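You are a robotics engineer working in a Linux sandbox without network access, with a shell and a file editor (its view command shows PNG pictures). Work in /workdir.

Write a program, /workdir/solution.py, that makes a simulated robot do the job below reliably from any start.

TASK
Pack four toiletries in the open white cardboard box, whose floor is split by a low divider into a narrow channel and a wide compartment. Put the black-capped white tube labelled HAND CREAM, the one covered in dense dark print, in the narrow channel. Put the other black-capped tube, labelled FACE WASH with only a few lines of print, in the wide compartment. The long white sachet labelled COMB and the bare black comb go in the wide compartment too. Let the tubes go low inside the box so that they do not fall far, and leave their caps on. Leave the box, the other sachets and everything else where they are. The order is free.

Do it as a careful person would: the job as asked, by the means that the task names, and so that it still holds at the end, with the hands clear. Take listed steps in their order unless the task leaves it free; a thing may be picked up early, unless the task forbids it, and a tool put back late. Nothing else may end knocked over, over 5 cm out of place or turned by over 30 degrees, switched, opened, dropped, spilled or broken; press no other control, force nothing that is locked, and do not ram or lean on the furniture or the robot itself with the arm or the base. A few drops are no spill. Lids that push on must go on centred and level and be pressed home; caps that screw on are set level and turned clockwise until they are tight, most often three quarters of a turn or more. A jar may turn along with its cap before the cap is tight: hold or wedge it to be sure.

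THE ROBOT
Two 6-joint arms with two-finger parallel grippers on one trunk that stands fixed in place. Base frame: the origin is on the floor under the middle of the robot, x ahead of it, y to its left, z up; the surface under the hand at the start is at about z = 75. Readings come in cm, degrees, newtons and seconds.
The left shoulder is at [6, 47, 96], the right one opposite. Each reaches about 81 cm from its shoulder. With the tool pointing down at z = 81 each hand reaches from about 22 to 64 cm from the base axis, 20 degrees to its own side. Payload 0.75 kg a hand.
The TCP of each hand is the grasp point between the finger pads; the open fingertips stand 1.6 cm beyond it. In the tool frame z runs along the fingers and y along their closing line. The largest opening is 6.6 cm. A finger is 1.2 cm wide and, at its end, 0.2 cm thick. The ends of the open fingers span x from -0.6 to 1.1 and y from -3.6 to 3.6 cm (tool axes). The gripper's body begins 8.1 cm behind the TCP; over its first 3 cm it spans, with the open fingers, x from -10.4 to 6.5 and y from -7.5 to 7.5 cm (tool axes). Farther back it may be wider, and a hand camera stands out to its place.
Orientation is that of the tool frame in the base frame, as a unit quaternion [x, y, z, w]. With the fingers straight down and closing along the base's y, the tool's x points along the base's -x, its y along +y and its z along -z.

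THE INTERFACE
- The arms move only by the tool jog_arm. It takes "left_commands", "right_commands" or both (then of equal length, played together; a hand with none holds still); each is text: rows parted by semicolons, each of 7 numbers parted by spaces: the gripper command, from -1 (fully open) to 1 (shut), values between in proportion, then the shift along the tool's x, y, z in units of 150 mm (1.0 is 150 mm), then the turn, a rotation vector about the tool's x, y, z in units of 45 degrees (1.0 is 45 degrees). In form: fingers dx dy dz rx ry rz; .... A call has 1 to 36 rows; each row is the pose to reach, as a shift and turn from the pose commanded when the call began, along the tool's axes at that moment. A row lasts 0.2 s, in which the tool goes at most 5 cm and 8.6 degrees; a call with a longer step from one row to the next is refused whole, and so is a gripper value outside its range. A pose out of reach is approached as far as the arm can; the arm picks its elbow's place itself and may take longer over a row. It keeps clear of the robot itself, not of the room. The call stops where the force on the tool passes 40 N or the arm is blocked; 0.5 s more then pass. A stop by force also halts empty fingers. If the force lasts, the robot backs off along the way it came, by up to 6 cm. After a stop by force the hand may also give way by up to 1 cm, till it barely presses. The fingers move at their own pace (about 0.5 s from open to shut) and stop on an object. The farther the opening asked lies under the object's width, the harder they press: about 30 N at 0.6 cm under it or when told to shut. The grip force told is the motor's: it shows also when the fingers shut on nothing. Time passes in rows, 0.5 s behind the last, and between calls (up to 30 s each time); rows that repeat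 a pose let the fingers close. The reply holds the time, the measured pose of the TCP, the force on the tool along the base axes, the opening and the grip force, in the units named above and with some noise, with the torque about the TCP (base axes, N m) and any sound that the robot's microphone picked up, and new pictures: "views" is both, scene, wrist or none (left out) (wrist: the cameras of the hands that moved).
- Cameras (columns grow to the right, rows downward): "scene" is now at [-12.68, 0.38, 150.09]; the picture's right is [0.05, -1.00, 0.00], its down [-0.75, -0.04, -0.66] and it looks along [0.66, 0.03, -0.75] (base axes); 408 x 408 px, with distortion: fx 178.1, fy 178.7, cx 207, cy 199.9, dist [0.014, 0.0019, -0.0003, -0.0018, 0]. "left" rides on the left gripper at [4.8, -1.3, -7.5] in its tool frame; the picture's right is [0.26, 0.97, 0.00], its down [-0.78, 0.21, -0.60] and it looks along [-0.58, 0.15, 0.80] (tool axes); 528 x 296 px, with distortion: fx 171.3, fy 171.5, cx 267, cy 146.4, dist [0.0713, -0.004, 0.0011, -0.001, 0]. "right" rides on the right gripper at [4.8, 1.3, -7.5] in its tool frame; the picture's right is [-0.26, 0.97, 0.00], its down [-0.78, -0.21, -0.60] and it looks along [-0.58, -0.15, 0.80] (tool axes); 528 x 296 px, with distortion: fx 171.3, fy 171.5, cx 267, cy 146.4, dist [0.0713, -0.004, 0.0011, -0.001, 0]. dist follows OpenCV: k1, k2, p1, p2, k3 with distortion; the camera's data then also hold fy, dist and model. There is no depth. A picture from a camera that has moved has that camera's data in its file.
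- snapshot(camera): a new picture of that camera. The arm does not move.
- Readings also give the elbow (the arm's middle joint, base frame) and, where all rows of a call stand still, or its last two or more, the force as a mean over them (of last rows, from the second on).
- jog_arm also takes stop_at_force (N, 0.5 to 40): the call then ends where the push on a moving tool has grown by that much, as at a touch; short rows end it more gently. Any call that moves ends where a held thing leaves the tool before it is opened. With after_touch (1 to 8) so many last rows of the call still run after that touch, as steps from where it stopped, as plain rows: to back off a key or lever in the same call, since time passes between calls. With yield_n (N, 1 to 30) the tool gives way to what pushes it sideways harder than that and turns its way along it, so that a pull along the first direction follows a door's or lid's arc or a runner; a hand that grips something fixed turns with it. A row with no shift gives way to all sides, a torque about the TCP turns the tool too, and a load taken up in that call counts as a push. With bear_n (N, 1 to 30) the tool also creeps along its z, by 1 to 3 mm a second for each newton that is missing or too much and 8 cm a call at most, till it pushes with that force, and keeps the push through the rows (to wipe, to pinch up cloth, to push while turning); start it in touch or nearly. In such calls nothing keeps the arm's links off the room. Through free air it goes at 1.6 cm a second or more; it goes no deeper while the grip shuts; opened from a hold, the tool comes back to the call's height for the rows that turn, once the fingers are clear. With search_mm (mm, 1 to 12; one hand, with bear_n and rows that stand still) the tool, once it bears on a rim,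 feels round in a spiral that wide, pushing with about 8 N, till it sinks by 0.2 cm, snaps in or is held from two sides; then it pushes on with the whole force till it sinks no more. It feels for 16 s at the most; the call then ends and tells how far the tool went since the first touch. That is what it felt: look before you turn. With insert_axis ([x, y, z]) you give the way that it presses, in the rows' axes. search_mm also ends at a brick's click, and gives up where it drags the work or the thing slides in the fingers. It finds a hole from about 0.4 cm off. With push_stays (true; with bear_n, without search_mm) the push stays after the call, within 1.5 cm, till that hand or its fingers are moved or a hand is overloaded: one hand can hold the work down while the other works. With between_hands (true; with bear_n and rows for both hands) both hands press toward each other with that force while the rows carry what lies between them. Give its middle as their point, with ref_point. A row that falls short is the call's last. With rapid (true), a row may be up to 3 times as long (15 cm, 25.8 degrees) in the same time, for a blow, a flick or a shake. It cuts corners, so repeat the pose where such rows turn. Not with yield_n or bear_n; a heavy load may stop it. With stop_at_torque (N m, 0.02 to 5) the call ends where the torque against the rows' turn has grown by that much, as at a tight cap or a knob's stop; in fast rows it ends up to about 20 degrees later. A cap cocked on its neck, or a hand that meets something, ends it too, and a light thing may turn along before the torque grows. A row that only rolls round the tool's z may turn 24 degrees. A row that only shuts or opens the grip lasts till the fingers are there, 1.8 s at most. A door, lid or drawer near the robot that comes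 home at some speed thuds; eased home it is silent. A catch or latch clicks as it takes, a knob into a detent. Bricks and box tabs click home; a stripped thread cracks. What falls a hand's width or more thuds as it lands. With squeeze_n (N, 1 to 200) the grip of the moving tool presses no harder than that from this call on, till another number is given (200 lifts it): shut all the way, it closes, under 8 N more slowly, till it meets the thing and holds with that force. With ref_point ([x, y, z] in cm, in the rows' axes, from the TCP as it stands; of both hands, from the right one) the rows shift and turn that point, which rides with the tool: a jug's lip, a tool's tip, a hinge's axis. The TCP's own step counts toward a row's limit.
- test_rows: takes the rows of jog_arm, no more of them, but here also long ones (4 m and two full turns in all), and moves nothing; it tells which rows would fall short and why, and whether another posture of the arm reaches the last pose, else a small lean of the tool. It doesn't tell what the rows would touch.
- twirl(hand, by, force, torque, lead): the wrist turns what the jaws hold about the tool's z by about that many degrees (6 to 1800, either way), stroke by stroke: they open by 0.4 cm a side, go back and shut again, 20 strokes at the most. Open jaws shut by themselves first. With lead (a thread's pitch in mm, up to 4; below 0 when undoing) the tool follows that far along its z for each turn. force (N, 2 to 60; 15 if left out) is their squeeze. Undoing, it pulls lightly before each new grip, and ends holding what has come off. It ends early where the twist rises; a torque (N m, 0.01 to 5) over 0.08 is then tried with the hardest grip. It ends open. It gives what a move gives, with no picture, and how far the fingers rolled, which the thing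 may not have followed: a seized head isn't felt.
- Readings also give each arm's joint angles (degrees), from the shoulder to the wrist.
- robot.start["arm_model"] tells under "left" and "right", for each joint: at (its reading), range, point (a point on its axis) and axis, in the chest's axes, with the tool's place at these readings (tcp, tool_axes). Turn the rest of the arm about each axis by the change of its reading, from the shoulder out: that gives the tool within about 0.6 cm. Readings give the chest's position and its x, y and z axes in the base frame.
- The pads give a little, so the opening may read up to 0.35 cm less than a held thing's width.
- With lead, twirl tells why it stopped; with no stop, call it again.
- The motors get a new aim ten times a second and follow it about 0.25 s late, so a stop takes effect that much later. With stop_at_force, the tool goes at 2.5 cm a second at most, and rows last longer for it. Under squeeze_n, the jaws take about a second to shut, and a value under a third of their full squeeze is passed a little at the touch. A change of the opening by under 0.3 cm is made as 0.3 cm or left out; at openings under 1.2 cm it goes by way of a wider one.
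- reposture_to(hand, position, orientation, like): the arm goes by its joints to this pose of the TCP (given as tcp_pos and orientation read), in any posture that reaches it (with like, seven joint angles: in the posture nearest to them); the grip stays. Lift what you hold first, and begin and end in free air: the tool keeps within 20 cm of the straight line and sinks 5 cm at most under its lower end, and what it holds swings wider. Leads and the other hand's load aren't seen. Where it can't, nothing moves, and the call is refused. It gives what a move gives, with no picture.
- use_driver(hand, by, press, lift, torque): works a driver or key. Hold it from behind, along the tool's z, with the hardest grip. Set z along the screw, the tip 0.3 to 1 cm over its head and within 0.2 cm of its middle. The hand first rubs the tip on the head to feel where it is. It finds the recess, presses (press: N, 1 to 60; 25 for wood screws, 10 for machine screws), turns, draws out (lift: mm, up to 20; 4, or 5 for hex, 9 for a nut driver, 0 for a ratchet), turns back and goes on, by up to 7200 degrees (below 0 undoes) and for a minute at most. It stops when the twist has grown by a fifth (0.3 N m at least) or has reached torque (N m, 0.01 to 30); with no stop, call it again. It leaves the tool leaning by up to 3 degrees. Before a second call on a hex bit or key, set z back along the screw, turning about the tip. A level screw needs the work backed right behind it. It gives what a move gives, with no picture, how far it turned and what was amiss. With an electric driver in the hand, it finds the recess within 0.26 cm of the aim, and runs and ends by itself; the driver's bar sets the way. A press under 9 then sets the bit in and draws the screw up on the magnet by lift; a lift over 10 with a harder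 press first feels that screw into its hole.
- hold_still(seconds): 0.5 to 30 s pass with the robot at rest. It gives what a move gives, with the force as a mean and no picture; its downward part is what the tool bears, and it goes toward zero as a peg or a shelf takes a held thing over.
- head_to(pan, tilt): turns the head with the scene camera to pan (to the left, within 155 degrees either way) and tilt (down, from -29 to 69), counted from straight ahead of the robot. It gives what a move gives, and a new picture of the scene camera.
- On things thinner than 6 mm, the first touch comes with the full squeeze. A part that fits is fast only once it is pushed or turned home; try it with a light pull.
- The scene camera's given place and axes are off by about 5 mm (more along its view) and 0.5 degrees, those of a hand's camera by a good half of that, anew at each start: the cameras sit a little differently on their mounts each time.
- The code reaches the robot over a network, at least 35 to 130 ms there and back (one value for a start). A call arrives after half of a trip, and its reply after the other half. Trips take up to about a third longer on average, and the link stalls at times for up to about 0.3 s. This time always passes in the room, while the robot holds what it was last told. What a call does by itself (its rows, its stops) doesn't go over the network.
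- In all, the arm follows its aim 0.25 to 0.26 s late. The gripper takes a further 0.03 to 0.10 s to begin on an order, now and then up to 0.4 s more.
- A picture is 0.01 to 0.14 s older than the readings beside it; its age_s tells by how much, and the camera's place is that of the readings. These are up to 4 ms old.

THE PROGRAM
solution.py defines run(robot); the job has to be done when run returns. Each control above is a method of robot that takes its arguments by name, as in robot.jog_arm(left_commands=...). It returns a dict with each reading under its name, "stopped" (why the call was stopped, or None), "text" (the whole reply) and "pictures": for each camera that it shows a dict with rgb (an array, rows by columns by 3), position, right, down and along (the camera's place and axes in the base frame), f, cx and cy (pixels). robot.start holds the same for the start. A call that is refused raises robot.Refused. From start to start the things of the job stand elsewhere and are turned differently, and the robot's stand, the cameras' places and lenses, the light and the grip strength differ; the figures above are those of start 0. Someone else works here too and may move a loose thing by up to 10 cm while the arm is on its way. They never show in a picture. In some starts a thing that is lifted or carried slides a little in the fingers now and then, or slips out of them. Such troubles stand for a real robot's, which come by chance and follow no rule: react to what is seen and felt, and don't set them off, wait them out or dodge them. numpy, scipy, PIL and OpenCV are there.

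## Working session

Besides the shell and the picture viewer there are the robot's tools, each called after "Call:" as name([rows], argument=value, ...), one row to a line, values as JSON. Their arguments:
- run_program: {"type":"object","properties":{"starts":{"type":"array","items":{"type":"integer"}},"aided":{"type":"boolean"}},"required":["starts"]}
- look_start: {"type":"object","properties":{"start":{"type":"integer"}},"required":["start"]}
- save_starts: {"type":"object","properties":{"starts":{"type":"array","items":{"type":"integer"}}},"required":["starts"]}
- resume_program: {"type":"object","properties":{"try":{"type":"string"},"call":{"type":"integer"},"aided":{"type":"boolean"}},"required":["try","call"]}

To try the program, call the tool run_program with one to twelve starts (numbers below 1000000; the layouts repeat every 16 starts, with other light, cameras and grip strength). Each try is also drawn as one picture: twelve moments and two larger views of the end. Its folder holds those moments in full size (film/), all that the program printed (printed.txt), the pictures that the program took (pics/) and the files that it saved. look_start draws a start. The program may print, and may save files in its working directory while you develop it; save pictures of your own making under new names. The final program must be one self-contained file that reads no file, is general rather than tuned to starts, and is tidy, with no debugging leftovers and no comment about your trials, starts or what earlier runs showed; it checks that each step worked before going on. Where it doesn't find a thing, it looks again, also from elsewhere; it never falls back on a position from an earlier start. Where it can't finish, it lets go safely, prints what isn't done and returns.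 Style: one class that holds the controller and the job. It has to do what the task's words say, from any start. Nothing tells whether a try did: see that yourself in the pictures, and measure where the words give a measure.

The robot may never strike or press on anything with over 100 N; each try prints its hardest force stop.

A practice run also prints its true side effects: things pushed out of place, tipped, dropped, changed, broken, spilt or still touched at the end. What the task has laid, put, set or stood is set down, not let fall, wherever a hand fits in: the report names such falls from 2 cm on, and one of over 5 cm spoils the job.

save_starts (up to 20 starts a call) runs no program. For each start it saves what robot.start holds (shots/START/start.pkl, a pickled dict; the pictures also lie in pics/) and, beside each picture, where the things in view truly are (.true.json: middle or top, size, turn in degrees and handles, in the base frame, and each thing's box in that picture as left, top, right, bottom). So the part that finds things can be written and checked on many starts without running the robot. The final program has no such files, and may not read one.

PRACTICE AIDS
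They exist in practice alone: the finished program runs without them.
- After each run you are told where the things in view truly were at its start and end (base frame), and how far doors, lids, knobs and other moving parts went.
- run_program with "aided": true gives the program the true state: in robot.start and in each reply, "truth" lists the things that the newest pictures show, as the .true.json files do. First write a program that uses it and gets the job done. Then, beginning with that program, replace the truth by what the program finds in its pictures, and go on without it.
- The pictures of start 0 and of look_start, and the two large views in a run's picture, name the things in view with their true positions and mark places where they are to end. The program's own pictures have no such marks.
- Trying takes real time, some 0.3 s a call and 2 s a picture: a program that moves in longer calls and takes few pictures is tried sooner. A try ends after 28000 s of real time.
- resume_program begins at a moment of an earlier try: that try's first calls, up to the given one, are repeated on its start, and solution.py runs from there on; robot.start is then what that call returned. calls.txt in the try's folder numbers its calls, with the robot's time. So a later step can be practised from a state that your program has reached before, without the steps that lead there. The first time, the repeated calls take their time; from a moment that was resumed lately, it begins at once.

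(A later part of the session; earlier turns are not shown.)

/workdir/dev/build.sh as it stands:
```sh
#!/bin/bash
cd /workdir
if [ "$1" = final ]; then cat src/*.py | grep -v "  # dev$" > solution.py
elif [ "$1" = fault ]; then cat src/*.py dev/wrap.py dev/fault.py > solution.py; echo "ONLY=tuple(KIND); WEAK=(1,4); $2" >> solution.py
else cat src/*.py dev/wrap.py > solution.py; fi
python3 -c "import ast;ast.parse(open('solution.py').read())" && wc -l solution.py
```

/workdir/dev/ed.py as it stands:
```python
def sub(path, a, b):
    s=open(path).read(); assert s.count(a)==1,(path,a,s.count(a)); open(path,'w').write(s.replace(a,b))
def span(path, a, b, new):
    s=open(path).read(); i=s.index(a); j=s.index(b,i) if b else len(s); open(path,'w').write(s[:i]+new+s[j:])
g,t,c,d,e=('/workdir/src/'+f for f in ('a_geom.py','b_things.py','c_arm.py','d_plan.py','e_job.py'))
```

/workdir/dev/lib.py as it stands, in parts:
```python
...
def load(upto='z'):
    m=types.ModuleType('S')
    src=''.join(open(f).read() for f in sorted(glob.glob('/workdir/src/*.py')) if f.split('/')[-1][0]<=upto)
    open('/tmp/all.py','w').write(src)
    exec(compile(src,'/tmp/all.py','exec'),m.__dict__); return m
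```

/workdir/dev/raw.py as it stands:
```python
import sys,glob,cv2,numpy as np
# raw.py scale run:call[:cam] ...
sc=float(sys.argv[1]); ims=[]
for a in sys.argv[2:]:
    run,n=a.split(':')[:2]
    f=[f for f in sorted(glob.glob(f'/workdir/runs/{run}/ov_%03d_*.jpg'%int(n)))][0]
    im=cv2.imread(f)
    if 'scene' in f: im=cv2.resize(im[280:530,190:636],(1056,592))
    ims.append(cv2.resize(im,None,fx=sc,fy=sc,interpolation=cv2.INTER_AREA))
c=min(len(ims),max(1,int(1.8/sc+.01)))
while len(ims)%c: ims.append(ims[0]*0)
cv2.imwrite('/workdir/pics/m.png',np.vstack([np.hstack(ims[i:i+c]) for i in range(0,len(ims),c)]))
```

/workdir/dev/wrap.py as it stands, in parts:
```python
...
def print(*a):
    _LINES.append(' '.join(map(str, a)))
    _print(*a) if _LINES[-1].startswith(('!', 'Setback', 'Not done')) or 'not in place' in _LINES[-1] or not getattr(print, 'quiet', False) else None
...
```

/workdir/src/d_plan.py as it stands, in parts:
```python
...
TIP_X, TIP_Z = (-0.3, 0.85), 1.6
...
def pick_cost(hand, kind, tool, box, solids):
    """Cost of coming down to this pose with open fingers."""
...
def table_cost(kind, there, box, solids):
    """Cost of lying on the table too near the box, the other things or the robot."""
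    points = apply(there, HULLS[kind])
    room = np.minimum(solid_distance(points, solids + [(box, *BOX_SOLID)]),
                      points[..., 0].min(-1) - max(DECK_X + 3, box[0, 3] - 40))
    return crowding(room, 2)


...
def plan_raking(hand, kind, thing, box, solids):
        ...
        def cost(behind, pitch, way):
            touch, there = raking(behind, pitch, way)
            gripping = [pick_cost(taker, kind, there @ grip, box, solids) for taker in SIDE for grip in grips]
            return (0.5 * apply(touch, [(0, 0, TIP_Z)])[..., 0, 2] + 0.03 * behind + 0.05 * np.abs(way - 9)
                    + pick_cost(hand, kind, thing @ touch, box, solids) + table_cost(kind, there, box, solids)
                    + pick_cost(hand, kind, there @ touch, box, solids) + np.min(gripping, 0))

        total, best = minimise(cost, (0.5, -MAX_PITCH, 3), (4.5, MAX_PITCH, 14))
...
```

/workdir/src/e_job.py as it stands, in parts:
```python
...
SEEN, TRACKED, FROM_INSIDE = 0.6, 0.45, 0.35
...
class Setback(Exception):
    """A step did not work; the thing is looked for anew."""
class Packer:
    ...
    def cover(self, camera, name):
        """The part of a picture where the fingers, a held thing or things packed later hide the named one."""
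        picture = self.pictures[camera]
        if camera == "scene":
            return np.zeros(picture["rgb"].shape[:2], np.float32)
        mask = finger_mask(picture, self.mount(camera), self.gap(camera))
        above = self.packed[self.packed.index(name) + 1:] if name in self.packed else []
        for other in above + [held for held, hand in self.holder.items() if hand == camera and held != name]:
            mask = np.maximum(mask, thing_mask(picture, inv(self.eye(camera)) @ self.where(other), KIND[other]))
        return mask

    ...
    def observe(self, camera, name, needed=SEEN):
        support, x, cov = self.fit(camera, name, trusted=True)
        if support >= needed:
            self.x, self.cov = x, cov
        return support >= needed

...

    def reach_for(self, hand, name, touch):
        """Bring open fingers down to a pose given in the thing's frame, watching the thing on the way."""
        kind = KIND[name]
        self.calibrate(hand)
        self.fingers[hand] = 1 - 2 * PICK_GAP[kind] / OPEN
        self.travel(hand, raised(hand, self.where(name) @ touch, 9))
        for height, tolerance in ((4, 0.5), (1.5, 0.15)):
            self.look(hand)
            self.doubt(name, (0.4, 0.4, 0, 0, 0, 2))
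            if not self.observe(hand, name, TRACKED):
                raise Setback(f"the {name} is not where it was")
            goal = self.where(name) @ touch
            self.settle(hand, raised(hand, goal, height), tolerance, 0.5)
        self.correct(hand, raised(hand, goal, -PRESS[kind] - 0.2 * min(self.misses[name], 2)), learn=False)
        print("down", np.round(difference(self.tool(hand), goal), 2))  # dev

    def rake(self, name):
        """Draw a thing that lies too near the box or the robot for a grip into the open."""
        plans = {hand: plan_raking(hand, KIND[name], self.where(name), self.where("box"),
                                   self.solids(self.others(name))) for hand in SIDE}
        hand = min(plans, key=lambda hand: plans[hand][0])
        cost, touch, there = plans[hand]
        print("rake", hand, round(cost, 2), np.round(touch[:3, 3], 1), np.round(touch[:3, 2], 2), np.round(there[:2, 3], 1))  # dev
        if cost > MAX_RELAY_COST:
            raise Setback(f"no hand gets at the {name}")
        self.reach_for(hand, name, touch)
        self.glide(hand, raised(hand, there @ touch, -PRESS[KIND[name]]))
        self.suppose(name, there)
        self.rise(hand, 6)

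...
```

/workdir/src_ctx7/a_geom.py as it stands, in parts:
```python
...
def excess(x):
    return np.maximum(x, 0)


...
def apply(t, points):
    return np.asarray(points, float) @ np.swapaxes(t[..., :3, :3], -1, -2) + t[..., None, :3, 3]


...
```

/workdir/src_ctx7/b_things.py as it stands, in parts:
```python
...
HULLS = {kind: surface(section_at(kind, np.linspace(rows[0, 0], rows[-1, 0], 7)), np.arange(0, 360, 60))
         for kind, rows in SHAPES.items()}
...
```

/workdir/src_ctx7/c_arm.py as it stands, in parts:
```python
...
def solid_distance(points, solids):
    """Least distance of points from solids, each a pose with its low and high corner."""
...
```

View /workdir/pics/m.png

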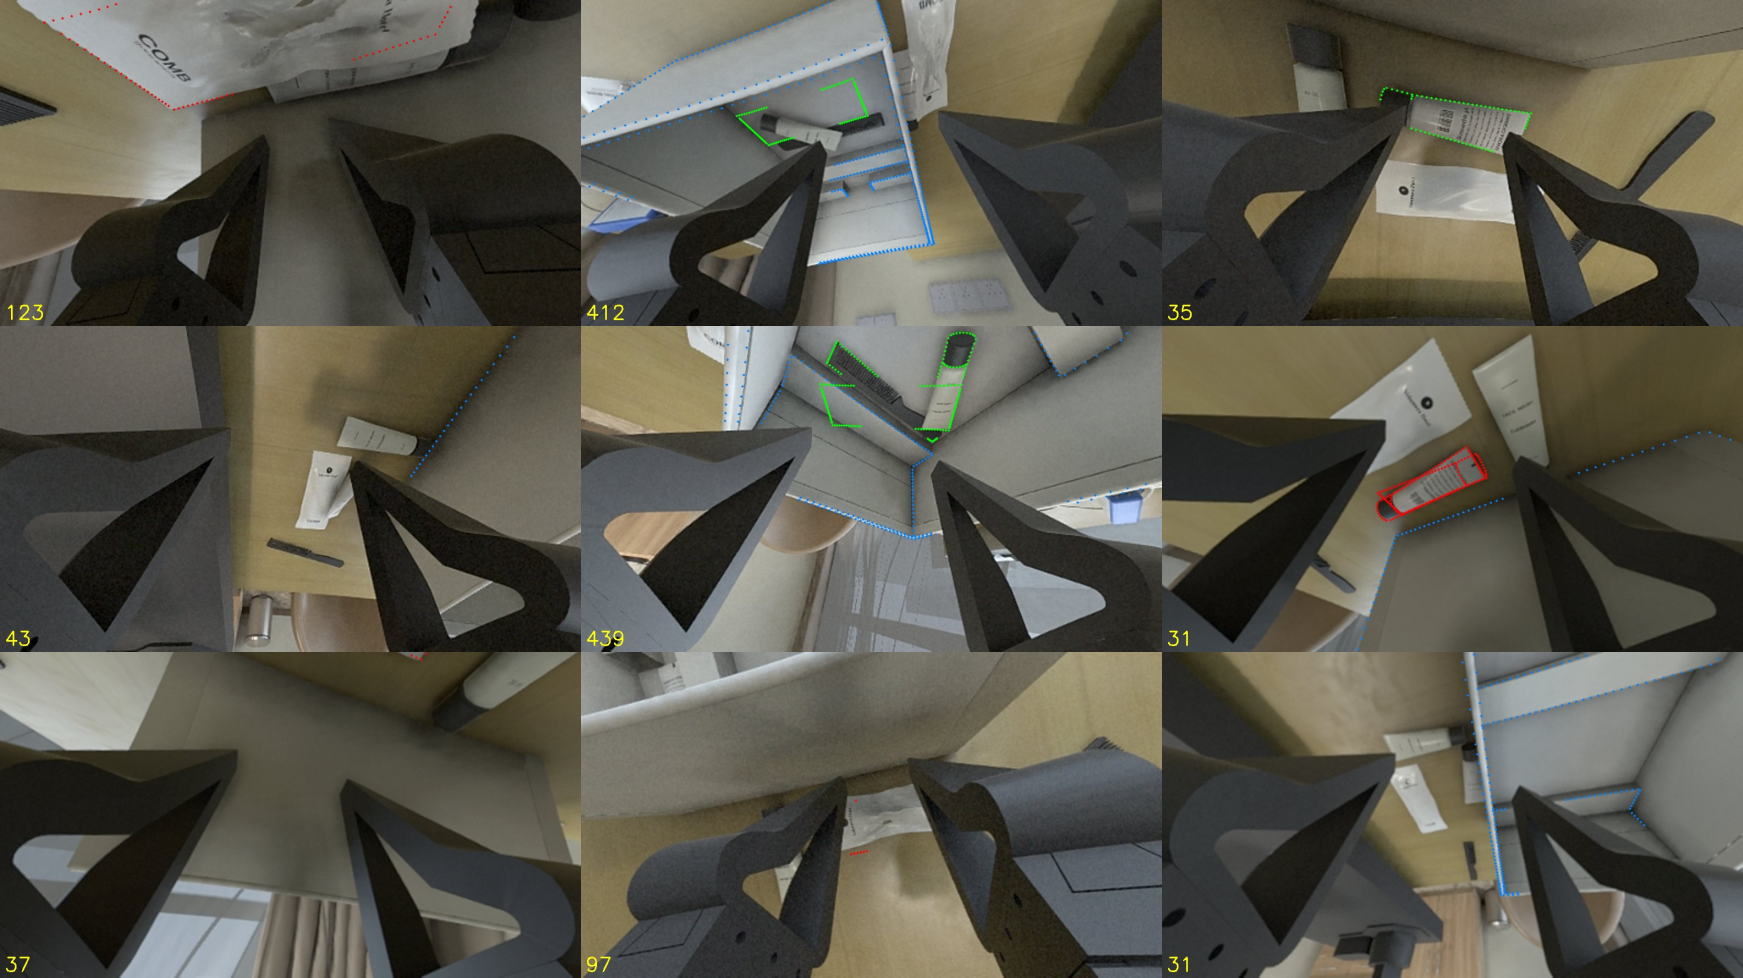

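```bash
cd /workdir && python3 - <<'E'
import sys; sys.path.insert(0,'dev')
from ed import *
sub(e,'''        """The part of a picture where the fingers, a held thing or things packed later hide the named one."""''',
'''        """The part of a picture where the fingers, a held thing or packed things may hide the named one."""''')
sub(e,'''        above = self.packed[self.packed.index(name) + 1:] if name in self.packed else []
        for other in above + [held for held, hand in self.holder.items() if hand == camera and held != name]:
''','''        above = self.packed if name == "sachet" else []
        if name in self.packed:
            above = self.packed[self.packed.index(name) + 1:]
        for other in above + [held for held, hand in self.holder.items() if hand == camera and held != name]:
''')
sub(e,'''    def reach_for(self, hand, name, touch):''','''    def reach_for(self, hand, name, touch, must_see=True):''')
sub(e,'''        for height, tolerance in ((4, 0.5), (1.5, 0.15)):''','''        for height, tolerance, strict in ((4, 0.5, False), (1.5, 0.15, must_see)):''')
sub(e,'''            if not self.observe(hand, name, TRACKED):
                raise Setback(f"the {name} is not where it was")''','''            if not self.observe(hand, name, TRACKED) and strict:
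                raise Setback(f"the {name} is not where it was")''')
sub(e,'self.reach_for(hand, name, touch)\n        self.glide','self.reach_for(hand, name, touch, must_see=False)\n        self.glide')
sub(d,'''            return (0.5 * apply(touch, [(0, 0, TIP_Z)])[..., 0, 2] + 0.03 * behind + 0.05 * np.abs(way - 9)
                    + pick_cost(hand, kind, thing @ touch, box, solids) + table_cost(kind, there, box, solids)
                    + pick_cost(hand, kind, there @ touch, box, solids) + np.min(gripping, 0))
''','''            halfway = solid_distance(apply((thing + there) / 2, HULLS[kind]), solids)
            return (apply(touch, [(0, 0, TIP_Z)])[..., 0, 2] ** 2 + 0.03 * behind + 0.05 * np.abs(way - 9)
                    + pick_cost(hand, kind, thing @ touch, box, solids) + table_cost(kind, there, box, solids)
                    + pick_cost(hand, kind, there @ touch, box, solids) + 20 * excess(-halfway) + np.min(gripping, 0))
''')
E
dev/build.sh fault "COUNT=4; KINDS=('beside',)"
```

```text
1793 solution.py
```

Call:
run_program(starts=[145,146,149,151,152,155], aided=true)

```text
start 145: the program ran to its end; ended at 413 s after 164 calls; force stops 0; side effects: none; picture: runs/038_start145/film.png
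truly, at the start (base frame, cm): hand cream tube middle [27.0, 25.0, 75.9], turned -90.0 degrees; narrow box compartment top [56.7, 19.9, 75.3], turned -93.0 degrees; face wash tube middle [37.0, 14.1, 75.9], turned -92.0 degrees; wide box compartment top [56.1, 6.8, 75.3], turned -93.0 degrees; comb sachet middle [32.0, 3.0, 75.5], turned 0.0 degrees; comb middle [33.1, -12.7, 75.2], turned 73.0 degrees; tube cap middle [42.2, 13.9, 76.3], turned -92.0 degrees; tube cap middle [21.8, 25.0, 76.3], turned -90.0 degrees; white box middle [56.2, 10.0, 82.5], turned -93.0 degrees
truly, at the end (base frame, cm): hand cream tube middle [53.9, 20.4, 76.3], turned -93.0 degrees; narrow box compartment top [56.7, 20.0, 75.3], turned -93.0 degrees; face wash tube middle [54.2, 4.8, 76.3], turned 59.0 degrees; wide box compartment top [56.1, 6.8, 75.3], turned -93.0 degrees; comb sachet middle [56.6, 9.7, 75.7]; comb middle [57.4, 11.8, 76.1], turned 94.0 degrees; tube cap middle [48.7, 20.6, 76.7], turned -93.0 degrees
! faults {'face wash': 'beside', 'sachet': 'beside', 'comb': 'beside', 'hand cream': 'beside'}
Setback: the hand cream slipped out.
Setback: no hand gets at the hand cream.
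Setback: no hand gets at the hand cream.
Setback: no hand gets at the hand cream.
Setback: the face wash slipped out.
Setback: the hand cream had to be drawn into the open.

start 146: the program ran to its end; ended at 593 s after 262 calls; force stops 0; side effects: none; picture: runs/038_start146/film.png
truly, at the start (base frame, cm): hand cream tube middle [32.0, 25.0, 75.9], turned -90.0 degrees; face wash tube middle [42.0, 14.1, 75.9], turned -92.0 degrees; comb sachet middle [37.0, 3.0, 75.5], turned 0.0 degrees; comb middle [49.1, -19.7, 75.2], turned 71.0 degrees; tube cap middle [26.8, 25.0, 76.3], turned -90.0 degrees; tube cap middle [47.2, 13.9, 76.3], turned -92.0 degrees; white box middle [61.3, 10.0, 82.5], turned -93.0 degrees
truly, at the end (base frame, cm): hand cream tube middle [59.6, 19.9, 76.3], turned -84.0 degrees; narrow box compartment top [61.7, 19.7, 75.3], turned -92.0 degrees; face wash tube middle [65.2, 7.0, 76.7], turned -139.0 degrees; wide box compartment top [61.2, 6.6, 75.3], turned -92.0 degrees; comb sachet middle [60.9, 8.6, 75.7]; comb middle [60.8, 10.9, 76.1], turned -93.0 degrees
! faults {'comb': 'beside', 'hand cream': 'beside', 'sachet': 'beside', 'face wash': 'beside'}
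Setback: the hand cream slipped out.
Setback: the hand cream had to be drawn into the open.
Setback: the sachet slipped out.
Setback: the sachet had to be drawn into the open.
Setback: the comb slipped out.
Setback: the face wash slipped out.

start 149: the program ran to its end; ended at 611 s after 280 calls; force stops 0; side effects: none; picture: runs/038_start149/film.png
truly, at the start (base frame, cm): hand cream tube middle [32.0, 20.0, 75.9], turned -90.0 degrees; face wash tube middle [42.0, 9.1, 75.9], turned -92.0 degrees; comb sachet middle [37.0, -2.0, 75.5], turned 0.0 degrees; comb middle [38.7, -24.7, 75.2], turned -54.0 degrees; tube cap middle [26.8, 20.0, 76.3], turned -90.0 degrees; tube cap middle [47.2, 8.9, 76.3], turned -92.0 degrees
truly, at the end (base frame, cm): hand cream tube middle [59.2, 15.1, 76.3], turned -90.0 degrees; narrow box compartment top [61.6, 15.1, 75.3], turned -92.0 degrees; face wash tube middle [63.1, 2.8, 76.7], turned 7.0 degrees; wide box compartment top [61.0, 1.9, 75.3], turned -92.0 degrees; comb sachet middle [61.4, 5.6, 75.8]; comb middle [60.7, 6.4, 76.3], turned -94.0 degrees
! faults {'comb': 'beside', 'hand cream': 'beside', 'face wash': 'beside', 'sachet': 'beside'}
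Setback: the hand cream slipped out.
Setback: the sachet slipped out.
Setback: the sachet had to be drawn into the open.
Setback: the comb slipped out.
Setback: the comb does not sit well in the fingers.
Setback: the face wash slipped out.

start 151: the program ran to its end; ended at 481 s after 182 calls; force stops 0; side effects: none; picture: runs/038_start151/film.png
truly, at the start (base frame, cm): hand cream tube middle [27.0, 20.0, 75.9], turned -90.0 degrees; face wash tube middle [37.0, 9.1, 75.9], turned -92.0 degrees; comb sachet middle [32.0, -2.0, 75.5], turned 0.0 degrees; comb middle [37.0, -18.8, 75.2], turned 59.0 degrees; tube cap middle [21.8, 20.0, 76.3], turned -90.0 degrees; tube cap middle [42.2, 8.9, 76.3], turned -92.0 degrees; white box middle [56.3, 5.0, 82.5], turned -93.0 degrees
truly, at the end (base frame, cm): hand cream tube middle [54.6, 14.7, 76.3], turned -90.0 degrees; narrow box compartment top [56.7, 14.9, 75.3], turned -93.0 degrees; face wash tube middle [58.9, 1.6, 76.9], turned -145.0 degrees; wide box compartment top [56.1, 1.8, 75.3], turned -93.0 degrees; comb sachet middle [57.0, 4.8, 75.7]; comb middle [55.9, 3.1, 76.2], turned -85.0 degrees
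! faults {'hand cream': 'beside', 'comb': 'beside', 'face wash': 'beside', 'sachet': 'beside'}
Setback: the hand cream slipped out.
Setback: no hand gets at the hand cream.
Setback: no hand gets at the hand cream.
Setback: no hand gets at the hand cream.
Setback: the face wash slipped out.
Setback: the hand cream had to be drawn into the open.

start 152: the program ran to its end; ended at 624 s after 270 calls; force stops 0; side effects: none; picture: runs/038_start152/film.png
truly, at the start (base frame, cm): hand cream tube middle [27.0, 25.0, 75.9], turned -90.0 degrees; narrow box compartment top [56.7, 19.9, 75.3], turned -93.0 degrees; face wash tube middle [37.0, 14.1, 75.9], turned -92.0 degrees; comb sachet middle [32.0, 3.0, 75.5], turned 0.0 degrees; comb middle [43.9, -14.4, 75.2], turned -109.0 degrees; tube cap middle [21.8, 25.0, 76.3], turned -90.0 degrees; tube cap middle [42.2, 13.9, 76.3], turned -92.0 degrees; white box middle [56.2, 10.0, 82.5], turned -93.0 degrees
truly, at the end (base frame, cm): hand cream tube middle [54.2, 20.0, 76.3], turned -89.0 degrees; narrow box compartment top [56.7, 20.1, 75.3], turned -93.0 degrees; face wash tube middle [54.8, 4.1, 76.4], turned 69.0 degrees; wide box compartment top [56.1, 7.0, 75.3], turned -93.0 degrees; comb sachet middle [56.1, 9.9, 75.8]; comb middle [56.4, 1.6, 75.6], turned -93.0 degrees; tube cap middle [49.0, 19.9, 76.7], turned -89.0 degrees
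! faults {'sachet': 'beside', 'face wash': 'beside', 'hand cream': 'beside', 'comb': 'beside'}
Setback: the hand cream slipped out.
Setback: the sachet slipped out.
Setback: the sachet had to be drawn into the open.
Setback: the comb slipped out.
Setback: the face wash slipped out.
Setback: the face wash had to be drawn into the open.

start 155: the program ran to its end; ended at 424 s after 202 calls; force stops 0; side effects: none; picture: runs/038_start155/film.png
truly, at the start (base frame, cm): hand cream tube middle [27.0, 25.0, 75.9], turned -90.0 degrees; narrow box compartment top [56.7, 19.9, 75.3], turned -93.0 degrees; face wash tube middle [37.0, 14.1, 75.9], turned -92.0 degrees; wide box compartment top [56.1, 6.8, 75.3], turned -93.0 degrees; comb sachet middle [32.0, 3.0, 75.5], turned 0.0 degrees; comb middle [38.7, -4.0, 75.2], turned 8.0 degrees; tube cap middle [21.8, 25.0, 76.3], turned -90.0 degrees; tube cap middle [42.2, 13.9, 76.3], turned -92.0 degrees; white box middle [56.2, 10.0, 82.5], turned -93.0 degrees
truly, at the end (base frame, cm): hand cream tube middle [57.7, 20.2, 76.3], turned 91.0 degrees; narrow box compartment top [56.7, 20.0, 75.3], turned -93.0 degrees; face wash tube middle [57.1, 4.7, 76.3], turned 60.0 degrees; wide box compartment top [56.1, 6.8, 75.3], turned -93.0 degrees; comb sachet middle [56.6, 11.0, 75.8]; comb middle [56.2, 1.5, 75.6], turned -93.0 degrees
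! faults {'sachet': 'beside', 'face wash': 'beside', 'comb': 'beside', 'hand cream': 'beside'}
Setback: the hand cream slipped out.
Setback: the comb slipped out.
Setback: the face wash slipped out.
```

```bash
cd /workdir && dev/build.sh fault "COUNT=4; KINDS=('moved','moved','moved','drop','slide','box'); WEAK=(2,6)"
```

```text
1793 solution.py
```

Call:
run_program(starts=[157,158,159,160,161,162,163,166,169,172], aided=true)

```text
start 157: the program ran to its end; ended at 332 s after 154 calls; force stops 0; side effects: none; picture: runs/039_start157/film.png
truly, at the start (base frame, cm): hand cream tube middle [27.0, 25.0, 75.9], turned -90.0 degrees; narrow box compartment top [56.7, 19.9, 75.3], turned -93.0 degrees; face wash tube middle [37.0, 14.1, 75.9], turned -92.0 degrees; comb sachet middle [32.0, 3.0, 75.5], turned 0.0 degrees; comb middle [42.1, -20.3, 75.2], turned 121.0 degrees; tube cap middle [21.8, 25.0, 76.3], turned -90.0 degrees; tube cap middle [42.2, 13.9, 76.3], turned -92.0 degrees; white box middle [56.2, 10.0, 82.5], turned -93.0 degrees
truly, at the end (base frame, cm): hand cream tube middle [54.7, 20.1, 76.3], turned -89.0 degrees; narrow box compartment top [56.7, 20.2, 75.3], turned -93.0 degrees; face wash tube middle [57.6, 4.6, 76.3], turned -101.0 degrees; wide box compartment top [56.1, 7.1, 75.3], turned -93.0 degrees; comb sachet middle [56.5, 10.0, 75.8]; comb middle [56.3, 1.7, 75.6], turned -93.0 degrees
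! faults {'sachet': 'moved', 'face wash': 'box', 'comb': 'moved', 'hand cream': 'moved'}
Setback: the hand cream is not where it was.
Setback: the sachet is not where it was.
Setback: the comb is not where it was.

start 158: the program ran to its end; ended at 269 s after 135 calls; force stops 0; side effects: none; picture: runs/039_start158/film.png
truly, at the start (base frame, cm): hand cream tube middle [32.0, 30.0, 75.9], turned -90.0 degrees; face wash tube middle [42.0, 19.1, 75.9], turned -92.0 degrees; comb sachet middle [37.0, 8.0, 75.5], turned 0.0 degrees; comb middle [47.2, -14.2, 75.2], turned -12.0 degrees; tube cap middle [26.8, 30.0, 76.3], turned -90.0 degrees; tube cap middle [47.2, 18.9, 76.3], turned -92.0 degrees; white box middle [61.2, 15.0, 82.5], turned -93.0 degrees
truly, at the end (base frame, cm): hand cream tube middle [59.7, 24.7, 76.3], turned -88.0 degrees; narrow box compartment top [61.7, 24.8, 75.3], turned -92.0 degrees; face wash tube middle [55.3, 12.4, 76.6], turned -122.0 degrees; wide box compartment top [61.1, 11.7, 75.3], turned -92.0 degrees; comb sachet middle [61.6, 14.4, 75.7]; comb middle [61.2, 16.1, 76.1], turned 88.0 degrees; tube cap middle [54.5, 24.6, 76.7], turned -88.0 degrees
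! faults {'sachet': 'slide', 'hand cream': 'slide', 'face wash': 'drop', 'comb': 'box'}
Setback: the face wash slipped out.

start 159: the program ran to its end; ended at 305 s after 145 calls; force stops 0; side effects: none; picture: runs/039_start159/film.png
truly, at the start (base frame, cm): hand cream tube middle [27.0, 25.0, 75.9], turned -90.0 degrees; narrow box compartment top [56.7, 19.9, 75.3], turned -93.0 degrees; face wash tube middle [37.0, 14.1, 75.9], turned -92.0 degrees; comb sachet middle [32.0, 3.0, 75.5], turned 0.0 degrees; comb middle [32.0, -18.1, 75.2], turned 133.0 degrees; tube cap middle [21.8, 25.0, 76.3], turned -90.0 degrees; tube cap middle [42.2, 13.9, 76.3], turned -92.0 degrees; white box middle [56.2, 10.0, 82.5], turned -93.0 degrees
truly, at the end (base frame, cm): hand cream tube middle [55.1, 19.7, 76.3], turned -90.0 degrees; narrow box compartment top [56.7, 19.9, 75.3], turned -93.0 degrees; face wash tube middle [54.0, 6.2, 76.6], turned 178.0 degrees; wide box compartment top [56.1, 6.7, 75.3], turned -93.0 degrees; comb sachet middle [56.1, 9.1, 75.7]; comb middle [56.2, 11.2, 76.1], turned 90.0 degrees; tube cap middle [49.9, 19.7, 76.7], turned -90.0 degrees
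! faults {'sachet': 'box', 'hand cream': 'moved', 'comb': 'slide', 'face wash': 'moved'}
Setback: the hand cream is not where it was.
Setback: the face wash is not where it was.

start 160: the program ran to its end; ended at 239 s after 122 calls; force stops 0; side effects: none; picture: runs/039_start160/film.png
truly, at the start (base frame, cm): hand cream tube middle [27.0, 20.0, 75.9], turned -90.0 degrees; narrow box compartment top [56.7, 14.9, 75.3], turned -93.0 degrees; face wash tube middle [37.0, 9.1, 75.9], turned -92.0 degrees; wide box compartment top [56.1, 1.8, 75.3], turned -93.0 degrees; comb sachet middle [32.0, -2.0, 75.5], turned 0.0 degrees; comb middle [36.9, -24.6, 75.2], turned -7.0 degrees; tube cap middle [21.8, 20.0, 76.3], turned -90.0 degrees; tube cap middle [42.2, 8.9, 76.3], turned -92.0 degrees; white box middle [56.3, 5.0, 82.5], turned -93.0 degrees
truly, at the end (base frame, cm): hand cream tube middle [54.8, 14.8, 76.3], turned -88.0 degrees; narrow box compartment top [56.7, 14.9, 75.3], turned -93.0 degrees; face wash tube middle [56.5, 5.7, 76.8], turned -82.0 degrees; wide box compartment top [56.1, 1.7, 75.3], turned -93.0 degrees; comb sachet middle [57.1, 4.3, 75.7]; comb middle [54.9, 1.1, 75.9], turned -92.0 degrees
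! faults {'hand cream': 'slide', 'comb': 'box', 'sachet': 'moved', 'face wash': 'moved'}
Setback: the sachet is not where it was.

start 161: the program ran to its end; ended at 241 s after 119 calls; force stops 0; side effects: none; picture: runs/039_start161/film.png
truly, at the start (base frame, cm): hand cream tube middle [27.0, 25.0, 75.9], turned -90.0 degrees; narrow box compartment top [56.7, 19.9, 75.3], turned -93.0 degrees; face wash tube middle [37.0, 14.1, 75.9], turned -92.0 degrees; wide box compartment top [56.1, 6.8, 75.3], turned -93.0 degrees; comb sachet middle [32.0, 3.0, 75.5], turned 0.0 degrees; comb middle [33.1, -12.7, 75.2], turned 73.0 degrees; tube cap middle [21.8, 25.0, 76.3], turned -90.0 degrees; tube cap middle [42.2, 13.9, 76.3], turned -92.0 degrees; white box middle [56.3, 10.0, 82.5], turned -93.0 degrees
truly, at the end (base frame, cm): hand cream tube middle [55.1, 19.7, 76.3], turned -89.0 degrees; narrow box compartment top [56.7, 19.9, 75.3], turned -93.0 degrees; face wash tube middle [55.1, 6.8, 76.9], turned 178.0 degrees; wide box compartment top [56.1, 6.8, 75.3], turned -93.0 degrees; comb sachet middle [56.5, 10.0, 75.7]; comb middle [53.9, 8.1, 76.0], turned 70.0 degrees
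! faults {'sachet': 'moved', 'comb': 'drop', 'face wash': 'slide', 'hand cream': 'box'}
Setback: the sachet is not where it was.
Setback: the comb slipped out.

start 162: the program ran to its end; ended at 316 s after 155 calls; force stops 0; side effects: none; picture: runs/039_start162/film.png
truly, at the start (base frame, cm): hand cream tube middle [32.0, 25.0, 75.9], turned -90.0 degrees; face wash tube middle [42.0, 14.1, 75.9], turned -92.0 degrees; comb sachet middle [37.0, 3.0, 75.5], turned 0.0 degrees; comb middle [49.1, -19.7, 75.2], turned 71.0 degrees; tube cap middle [26.8, 25.0, 76.3], turned -90.0 degrees; tube cap middle [47.2, 13.9, 76.3], turned -92.0 degrees
truly, at the end (base frame, cm): hand cream tube middle [59.1, 19.4, 76.3], turned -90.0 degrees; narrow box compartment top [61.6, 19.3, 75.3], turned -92.0 degrees; face wash tube middle [61.6, 6.4, 76.7], turned -160.0 degrees; wide box compartment top [61.3, 6.1, 75.3], turned -92.0 degrees; comb sachet middle [61.7, 10.4, 75.7]; comb middle [61.4, 10.9, 76.5], turned -87.0 degrees
! faults {'face wash': 'drop', 'sachet': 'moved', 'hand cream': 'moved', 'comb': 'slide'}
Setback: the hand cream is not where it was.
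Setback: the sachet is not where it was.
Setback: the face wash slipped out.

start 163: the program ran to its end; ended at 319 s after 143 calls; force stops 0; side effects: none; picture: runs/039_start163/film.png
truly, at the start (base frame, cm): hand cream tube middle [32.0, 15.0, 75.9], turned -90.0 degrees; face wash tube middle [42.0, 4.1, 75.9], turned -92.0 degrees; comb sachet middle [37.0, -7.0, 75.5], turned 0.0 degrees; comb middle [44.4, -28.0, 75.2], turned -113.0 degrees; tube cap middle [26.8, 15.0, 76.3], turned -90.0 degrees; tube cap middle [47.2, 3.9, 76.3], turned -92.0 degrees
truly, at the end (base frame, cm): hand cream tube middle [62.5, 10.0, 76.7], turned -89.0 degrees; narrow box compartment top [61.7, 9.6, 75.3], turned -92.0 degrees; face wash tube middle [66.6, 1.6, 76.3], turned 92.0 degrees; comb sachet middle [60.7, -3.9, 75.7]; comb middle [60.2, -2.5, 76.3], turned -95.0 degrees
! faults {'hand cream': 'moved', 'sachet': 'moved', 'face wash': 'drop', 'comb': 'moved'}
Setback: the hand cream is not where it was.
Setback: the sachet is not where it was.
Setback: the comb is not where it was.
Setback: the face wash slipped out.

start 166: the program ran to its end; ended at 322 s after 148 calls; force stops 0; side effects: none; picture: runs/039_start166/film.png
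truly, at the start (base frame, cm): hand cream tube middle [27.0, 10.0, 75.9], turned -90.0 degrees; face wash tube middle [37.0, -0.9, 75.9], turned -92.0 degrees; wide box compartment top [56.1, -8.2, 75.3], turned -93.0 degrees; comb sachet middle [32.0, -12.0, 75.5], turned 0.0 degrees; comb middle [41.4, -27.5, 75.2], turned 108.0 degrees; tube cap middle [21.8, 10.0, 76.3], turned -90.0 degrees; tube cap middle [42.2, -1.1, 76.3], turned -92.0 degrees; white box middle [56.2, -5.0, 82.5], turned -93.0 degrees
truly, at the end (base frame, cm): hand cream tube middle [54.5, 5.2, 76.3], turned -93.0 degrees; face wash tube middle [56.0, -6.5, 76.3], turned -68.0 degrees; comb sachet middle [55.2, -11.5, 75.8]; comb middle [56.8, -2.5, 75.6], turned 87.0 degrees
! faults {'sachet': 'box', 'comb': 'moved', 'hand cream': 'moved', 'face wash': 'moved'}
Setback: the hand cream is not where it was.
Setback: the comb is not where it was.
Setback: the face wash is not where it was.

start 169: the program ran to its end; ended at 291 s after 136 calls; force stops 0; side effects: none; picture: runs/039_start169/film.png
truly, at the start (base frame, cm): hand cream tube middle [27.0, 15.0, 75.9], turned -90.0 degrees; face wash tube middle [37.0, 4.1, 75.9], turned -92.0 degrees; comb sachet middle [32.0, -7.0, 75.5], turned 0.0 degrees; comb middle [39.0, -29.4, 75.2], turned 29.0 degrees; tube cap middle [21.8, 15.0, 76.3], turned -90.0 degrees; tube cap middle [42.2, 3.9, 76.3], turned -92.0 degrees; white box middle [56.2, 0.0, 82.5], turned -93.0 degrees
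truly, at the end (base frame, cm): hand cream tube middle [54.4, 10.0, 76.3], turned -87.0 degrees; narrow box compartment top [56.7, 9.9, 75.3], turned -93.0 degrees; face wash tube middle [54.7, -1.4, 76.5], turned -124.0 degrees; wide box compartment top [56.1, -3.2, 75.3], turned -93.0 degrees; comb sachet middle [56.7, -4.3, 75.7]; comb middle [56.7, 1.8, 75.6], turned -90.0 degrees
! faults {'face wash': 'moved', 'hand cream': 'moved', 'sachet': 'box', 'comb': 'moved'}
Setback: the fingers missed the comb.
Setback: the face wash is not where it was.

start 172: the program ran to its end; ended at 376 s after 174 calls; force stops 0; side effects: none; picture: runs/039_start172/film.png
truly, at the start (base frame, cm): hand cream tube middle [37.0, 30.0, 75.9], turned -90.0 degrees; face wash tube middle [47.0, 19.1, 75.9], turned -92.0 degrees; comb sachet middle [42.0, 8.0, 75.5], turned 0.0 degrees; comb middle [45.3, -14.4, 75.2], turned 170.0 degrees; tube cap middle [31.8, 30.0, 76.3], turned -90.0 degrees; tube cap middle [52.2, 18.9, 76.3], turned -92.0 degrees
truly, at the end (base frame, cm): hand cream tube middle [64.4, 25.1, 76.3], turned -88.0 degrees; narrow box compartment top [65.8, 25.1, 75.3], turned -92.0 degrees; face wash tube middle [68.9, 13.5, 76.8], turned -125.0 degrees; wide box compartment top [65.4, 11.9, 75.3], turned -92.0 degrees; comb sachet middle [65.6, 16.8, 75.7]; comb middle [65.9, 15.8, 76.4], turned -90.0 degrees
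! faults {'hand cream': 'moved', 'face wash': 'moved', 'sachet': 'moved', 'comb': 'box'}
Setback: the hand cream is not where it was.
Setback: the sachet is not where it was.
Setback: the box is not where it was.
Setback: the face wash is not where it was.
```

```bash
cd /workdir && grep -E "hand cream|down|settle" runs/039_start163/notes.txt | sed -n 14,40p | cut -c1-175; python3 - <<'E'
import pickle,glob,cv2,numpy as np
L=pickle.load(open('/workdir/runs/039_start163/log.pkl','rb'))['log']; last={}
for i,(n,k,r) in enumerate(L):
    for t in r.get('truth',[]):
        if t['name'] in('white box','hand cream tube') and last.get(t['name'])!=t['centre']: last[t['name']]=t['centre']; print(i,t['name'],t['centre'],t.get('tilt'))
E
ls runs/039_start163 | grep ov_ | tr '\n' ' '
```

```text
  [19] fit left hand cream sup 0.00 n 99 at [32.06 15.38 75.9 ] 174.7 moved 0.15 5.4 err [0.06 0.38 0.  ] tilt 86 
hand cream left 7.27 [3.5 1.6 0. ] [ -0.5   9.9   0.4 -51.1  16.5   0. ]
  [21] fit left hand cream sup 0.98 n 55 at [32.6  15.38 75.9 ] 0.4 moved 0.06 0.1 err [ 0.6   0.38 -0.  ] tilt 86 
  [22] settle 1 calls, goal [36.3 15.4 80.6] miss [-0.24  0.16 -0.24  0.26  0.17 -0.  ] F [0.4, 0.4, 4.1] gap 5.41 0.1
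  [23] fit left hand cream sup 0.98 n 59 at [32.64 15.38 75.9 ] 0.3 moved 0.05 0.1 err [0.64 0.38 0.  ] tilt 86 
  [25] settle 2 calls, goal [36.4 15.4 78.1] miss [ 0.04  0.    0.48 -0.1  -0.13 -0.5 ] F [-9.2, 10.1, 3.6] gap 5.41 0.0
down [ 0.01  0.05 -0.05 -0.35 -0.23 -0.4 ]
  [28] fit left hand cream sup 0.35 n 38 at [32.66 15.57 75.8 ] 1.9 moved 0.11 2.0 err [ 0.76  0.57 -0.1 ] tilt 86 hand [-0.   0.   0.   0.1 -0.  -2. ]
hand cream cost 6.88 [ -0.5   9.9  -0.  -51.   16.7   0. ]
hand cream cost 6.77 [ -0.5   9.9   0.2 -50.4  16.7   0. ]
  [32] settle 0 calls, goal [61.6 11.3 98.8] miss [-0.13  0.4   1.97  0.01 -0.36 -0.14] F [-17.5, 18.4, -3.1] gap 3.2 20.2
hand cream cost 6.74 [ -0.5  10.    0.6 -50.6  16.7   0. ]
  [37] settle 3 calls, goal [62.9 10.2 85.3] miss [ 0.01  0.13 -0.62  0.43  0.36 -0.18] F [1.9, -1.5, 3.5] gap 3.2 20.1
down [ 0.02  0.1   0.27 -0.34 -0.35  0.09]
  [41] fit left hand cream sup 0.00 n 0 at [61.78 10.68 76.07] -1.7 moved 0.00 0.0 err [-0.72  0.68 -0.63] tilt 91 
  [43] fit left hand cream sup 0.58 n 99 at [63.25 10.38 76.24] 2.3 moved 1.60 4.2 err [ 0.75  0.38 -0.46] tilt 91 
  [43] fit left hand cream sup 0.00 n 96 at [58.46 10.72 76.01] 174.6 moved 3.54 4.7 err [-4.04  0.72 -0.69] tilt 91 
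  [53] settle 1 calls, goal [40.6 -9.4 80.8] miss [-0.03  0.04  0.03  0.05 -0.12 -0.01] F [3.1, 2.7, 6.0] gap 3.6 0.0
  [61] settle 1 calls, goal [37.6 -7.1 80.8] miss [-0.05 -0.04 -0.09 -0.19  0.27 -0.12] F [3.1, 3.3, 5.7] gap 3.6 0.0
  [64] settle 2 calls, goal [37.6 -7.3 78.3] miss [ 0.08  0.09  0.58  0.04 -0.2  -0.14] F [-11.0, -10.1, 4.3] gap 3.6 0.0
down [ 0.17  0.02 -0.05  0.01 -0.75 -0.66]
  [72] settle 1 calls, goal [60. -4. 93.] miss [-0.11 -0.    1.69  0.74 -0.56 -0.09] F [-13.5, -12.0, -0.2] gap 0.17 22.3
  [75] settle 1 calls, goal [61.2 -3.2 79.5] miss [-0.08  0.05 -0.09  0.16  0.05 -0.18] F [-20.4, -15.1, 4.9] gap 0.17 22.5
down [-0.05  0.02  0.79  0.12  0.03  0.39]
  [84] settle 1 calls, goal [ 45.9 -25.6  80.8] miss [-0.03  0.04  0.09  0.17 -0.29  0.56] F [2.9, 2.1, 5.5] gap 3.98 0.0
  [92] settle 1 calls, goal [ 45.4 -28.2  80.8] miss [-0.09 -0.03  0.09  0.17  0.1  -0.19] F [1.1, 0.1, 5.5] gap 3.98 0.0
  [95] settle 2 calls, goal [ 45.4 -28.2  78.3] miss [-0.03 -0.02 -0.05  0.09  0.14  0.44] F [9.8, 7.6, -4.6] gap 3.98 0.0
0 hand cream tube [32.0, 15.0, 75.9] 86
4 white box [61.2, 0.0, 82.5] 0
27 hand cream tube [31.9, 15.0, 75.9] 86
29 hand cream tube [31.7, 15.1, 81.4] 86
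31 hand cream tube [58.9, 10.9, 97.5] 138
33 hand cream tube [60.1, 9.3, 87.6] 137
34 hand cream tube [60.1, 9.3, 87.5] 137
35 hand cream tube [60.4, 9.2, 82.6] 137
36 hand cream tube [60.2, 9.7, 81.9] 135
37 hand cream tube [60.3, 9.5, 81.4] 135
37 white box [61.3, -0.2, 82.5] 0
38 hand cream tube [60.3, 9.5, 80.8] 136
38 white box [61.3, -0.3, 82.5] 0
39 hand cream tube [62.5, 10.0, 76.7] 90
ov_003_scene.jpg ov_005_left.jpg ov_007_left.jpg ov_009_left.jpg ov_011_left.jpg ov_013_left.jpg ov_015_left.jpg ov_017_scene.jpg ov_019_left.jpg ov_021_left.jpg ov_023_left.jpg ov_028_left.jpg ov_032_left.jpg ov_034_left.jpg ov_041_left.jpg ov_043_left.jpg ov_045_left.jpg ov_048_right.jpg ov_050_right.jpg ov_052_right.jpg ov_054_right.jpg ov_056_scene.jpg ov_058_right.jpg ov_060_right.jpg ov_062_right.jpg ov_071_right.jpg ov_074_right.jpg ov_079_right.jpg ov_081_right.jpg ov_083_right.jpg ov_085_right.jpg ov_087_scene.jpg ov_089_right.jpg ov_091_right.jpg ov_093_right.jpg ov_098_right.jpg ov_100_right.jpg ov_102_right.jpg ov_105_right.jpg ov_110_right.jpg ov_112_right.jpg ov_115_left.jpg ov_117_left.jpg ov_121_left.jpg ov_130_scene.jpg ov_132_right.jpg ov_134_right.jpg ov_136_right.jpg ov_138_right.jpg ov_140_right.jpg ov_142_right.jpg 
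```

```bash
cd /workdir && cat dev/build.sh && dev/build.sh final && wc solution.py && awk 'length>120{print FILENAME": "FNR": "length}' solution.py; python3 -m pyflakes solution.py 2>&1 | head; grep -n -i "dev\b\|debug\|truth\|trial\|start [0-9]" solution.py | head -20
```

```text
#!/bin/bash
cd /workdir
if [ "$1" = final ]; then cat src/*.py | grep -v "  # dev$" > solution.py
elif [ "$1" = fault ]; then cat src/*.py dev/wrap.py dev/fault.py > solution.py; echo "ONLY=tuple(KIND); WEAK=(1,4); $2" >> solution.py
else cat src/*.py dev/wrap.py > solution.py; fi
python3 -c "import ast;ast.parse(open('solution.py').read())" && wc -l solution.py
1639 solution.py
 1639 10099 81931 solution.py
python3.13: No module named pyflakes
200:        trials = rng.normal(size=(3000, len(x))) * sigma * spread
204:            index = np.clip(np.rint(trials @ flow.T).astype(int) + reach, 0, 2 * reach)
205:            score = soft[np.arange(len(edges)), index].mean(1) - 0.004 * (((x + trials) / sigma) ** 2).sum(1)
206:            elite = trials[np.argsort(-score)[:60]]
209:            trials = np.vstack([elite, np.repeat(elite, 40, 0) + rng.normal(size=(2400, len(x))) @ scatter.T])
651:        trial = np.clip(crowd + step * (rng.random(crowd.shape) < 0.85), low, high)
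652:        trial_costs = cost(*trial.T)
653:        better = trial_costs < costs
654:        crowd[better], costs[better] = trial[better], trial_costs[better]
```

```bash
cd /workdir && python3 dev/raw.py .9 039_start163:43; ls; ls runs 2>/dev/null | tail -3
```

```text
dev
pics
runs
shots
solution.py
src
src_ctx4
src_ctx5
src_ctx6
src_ctx7
start0
039_start166
039_start169
039_start172
```

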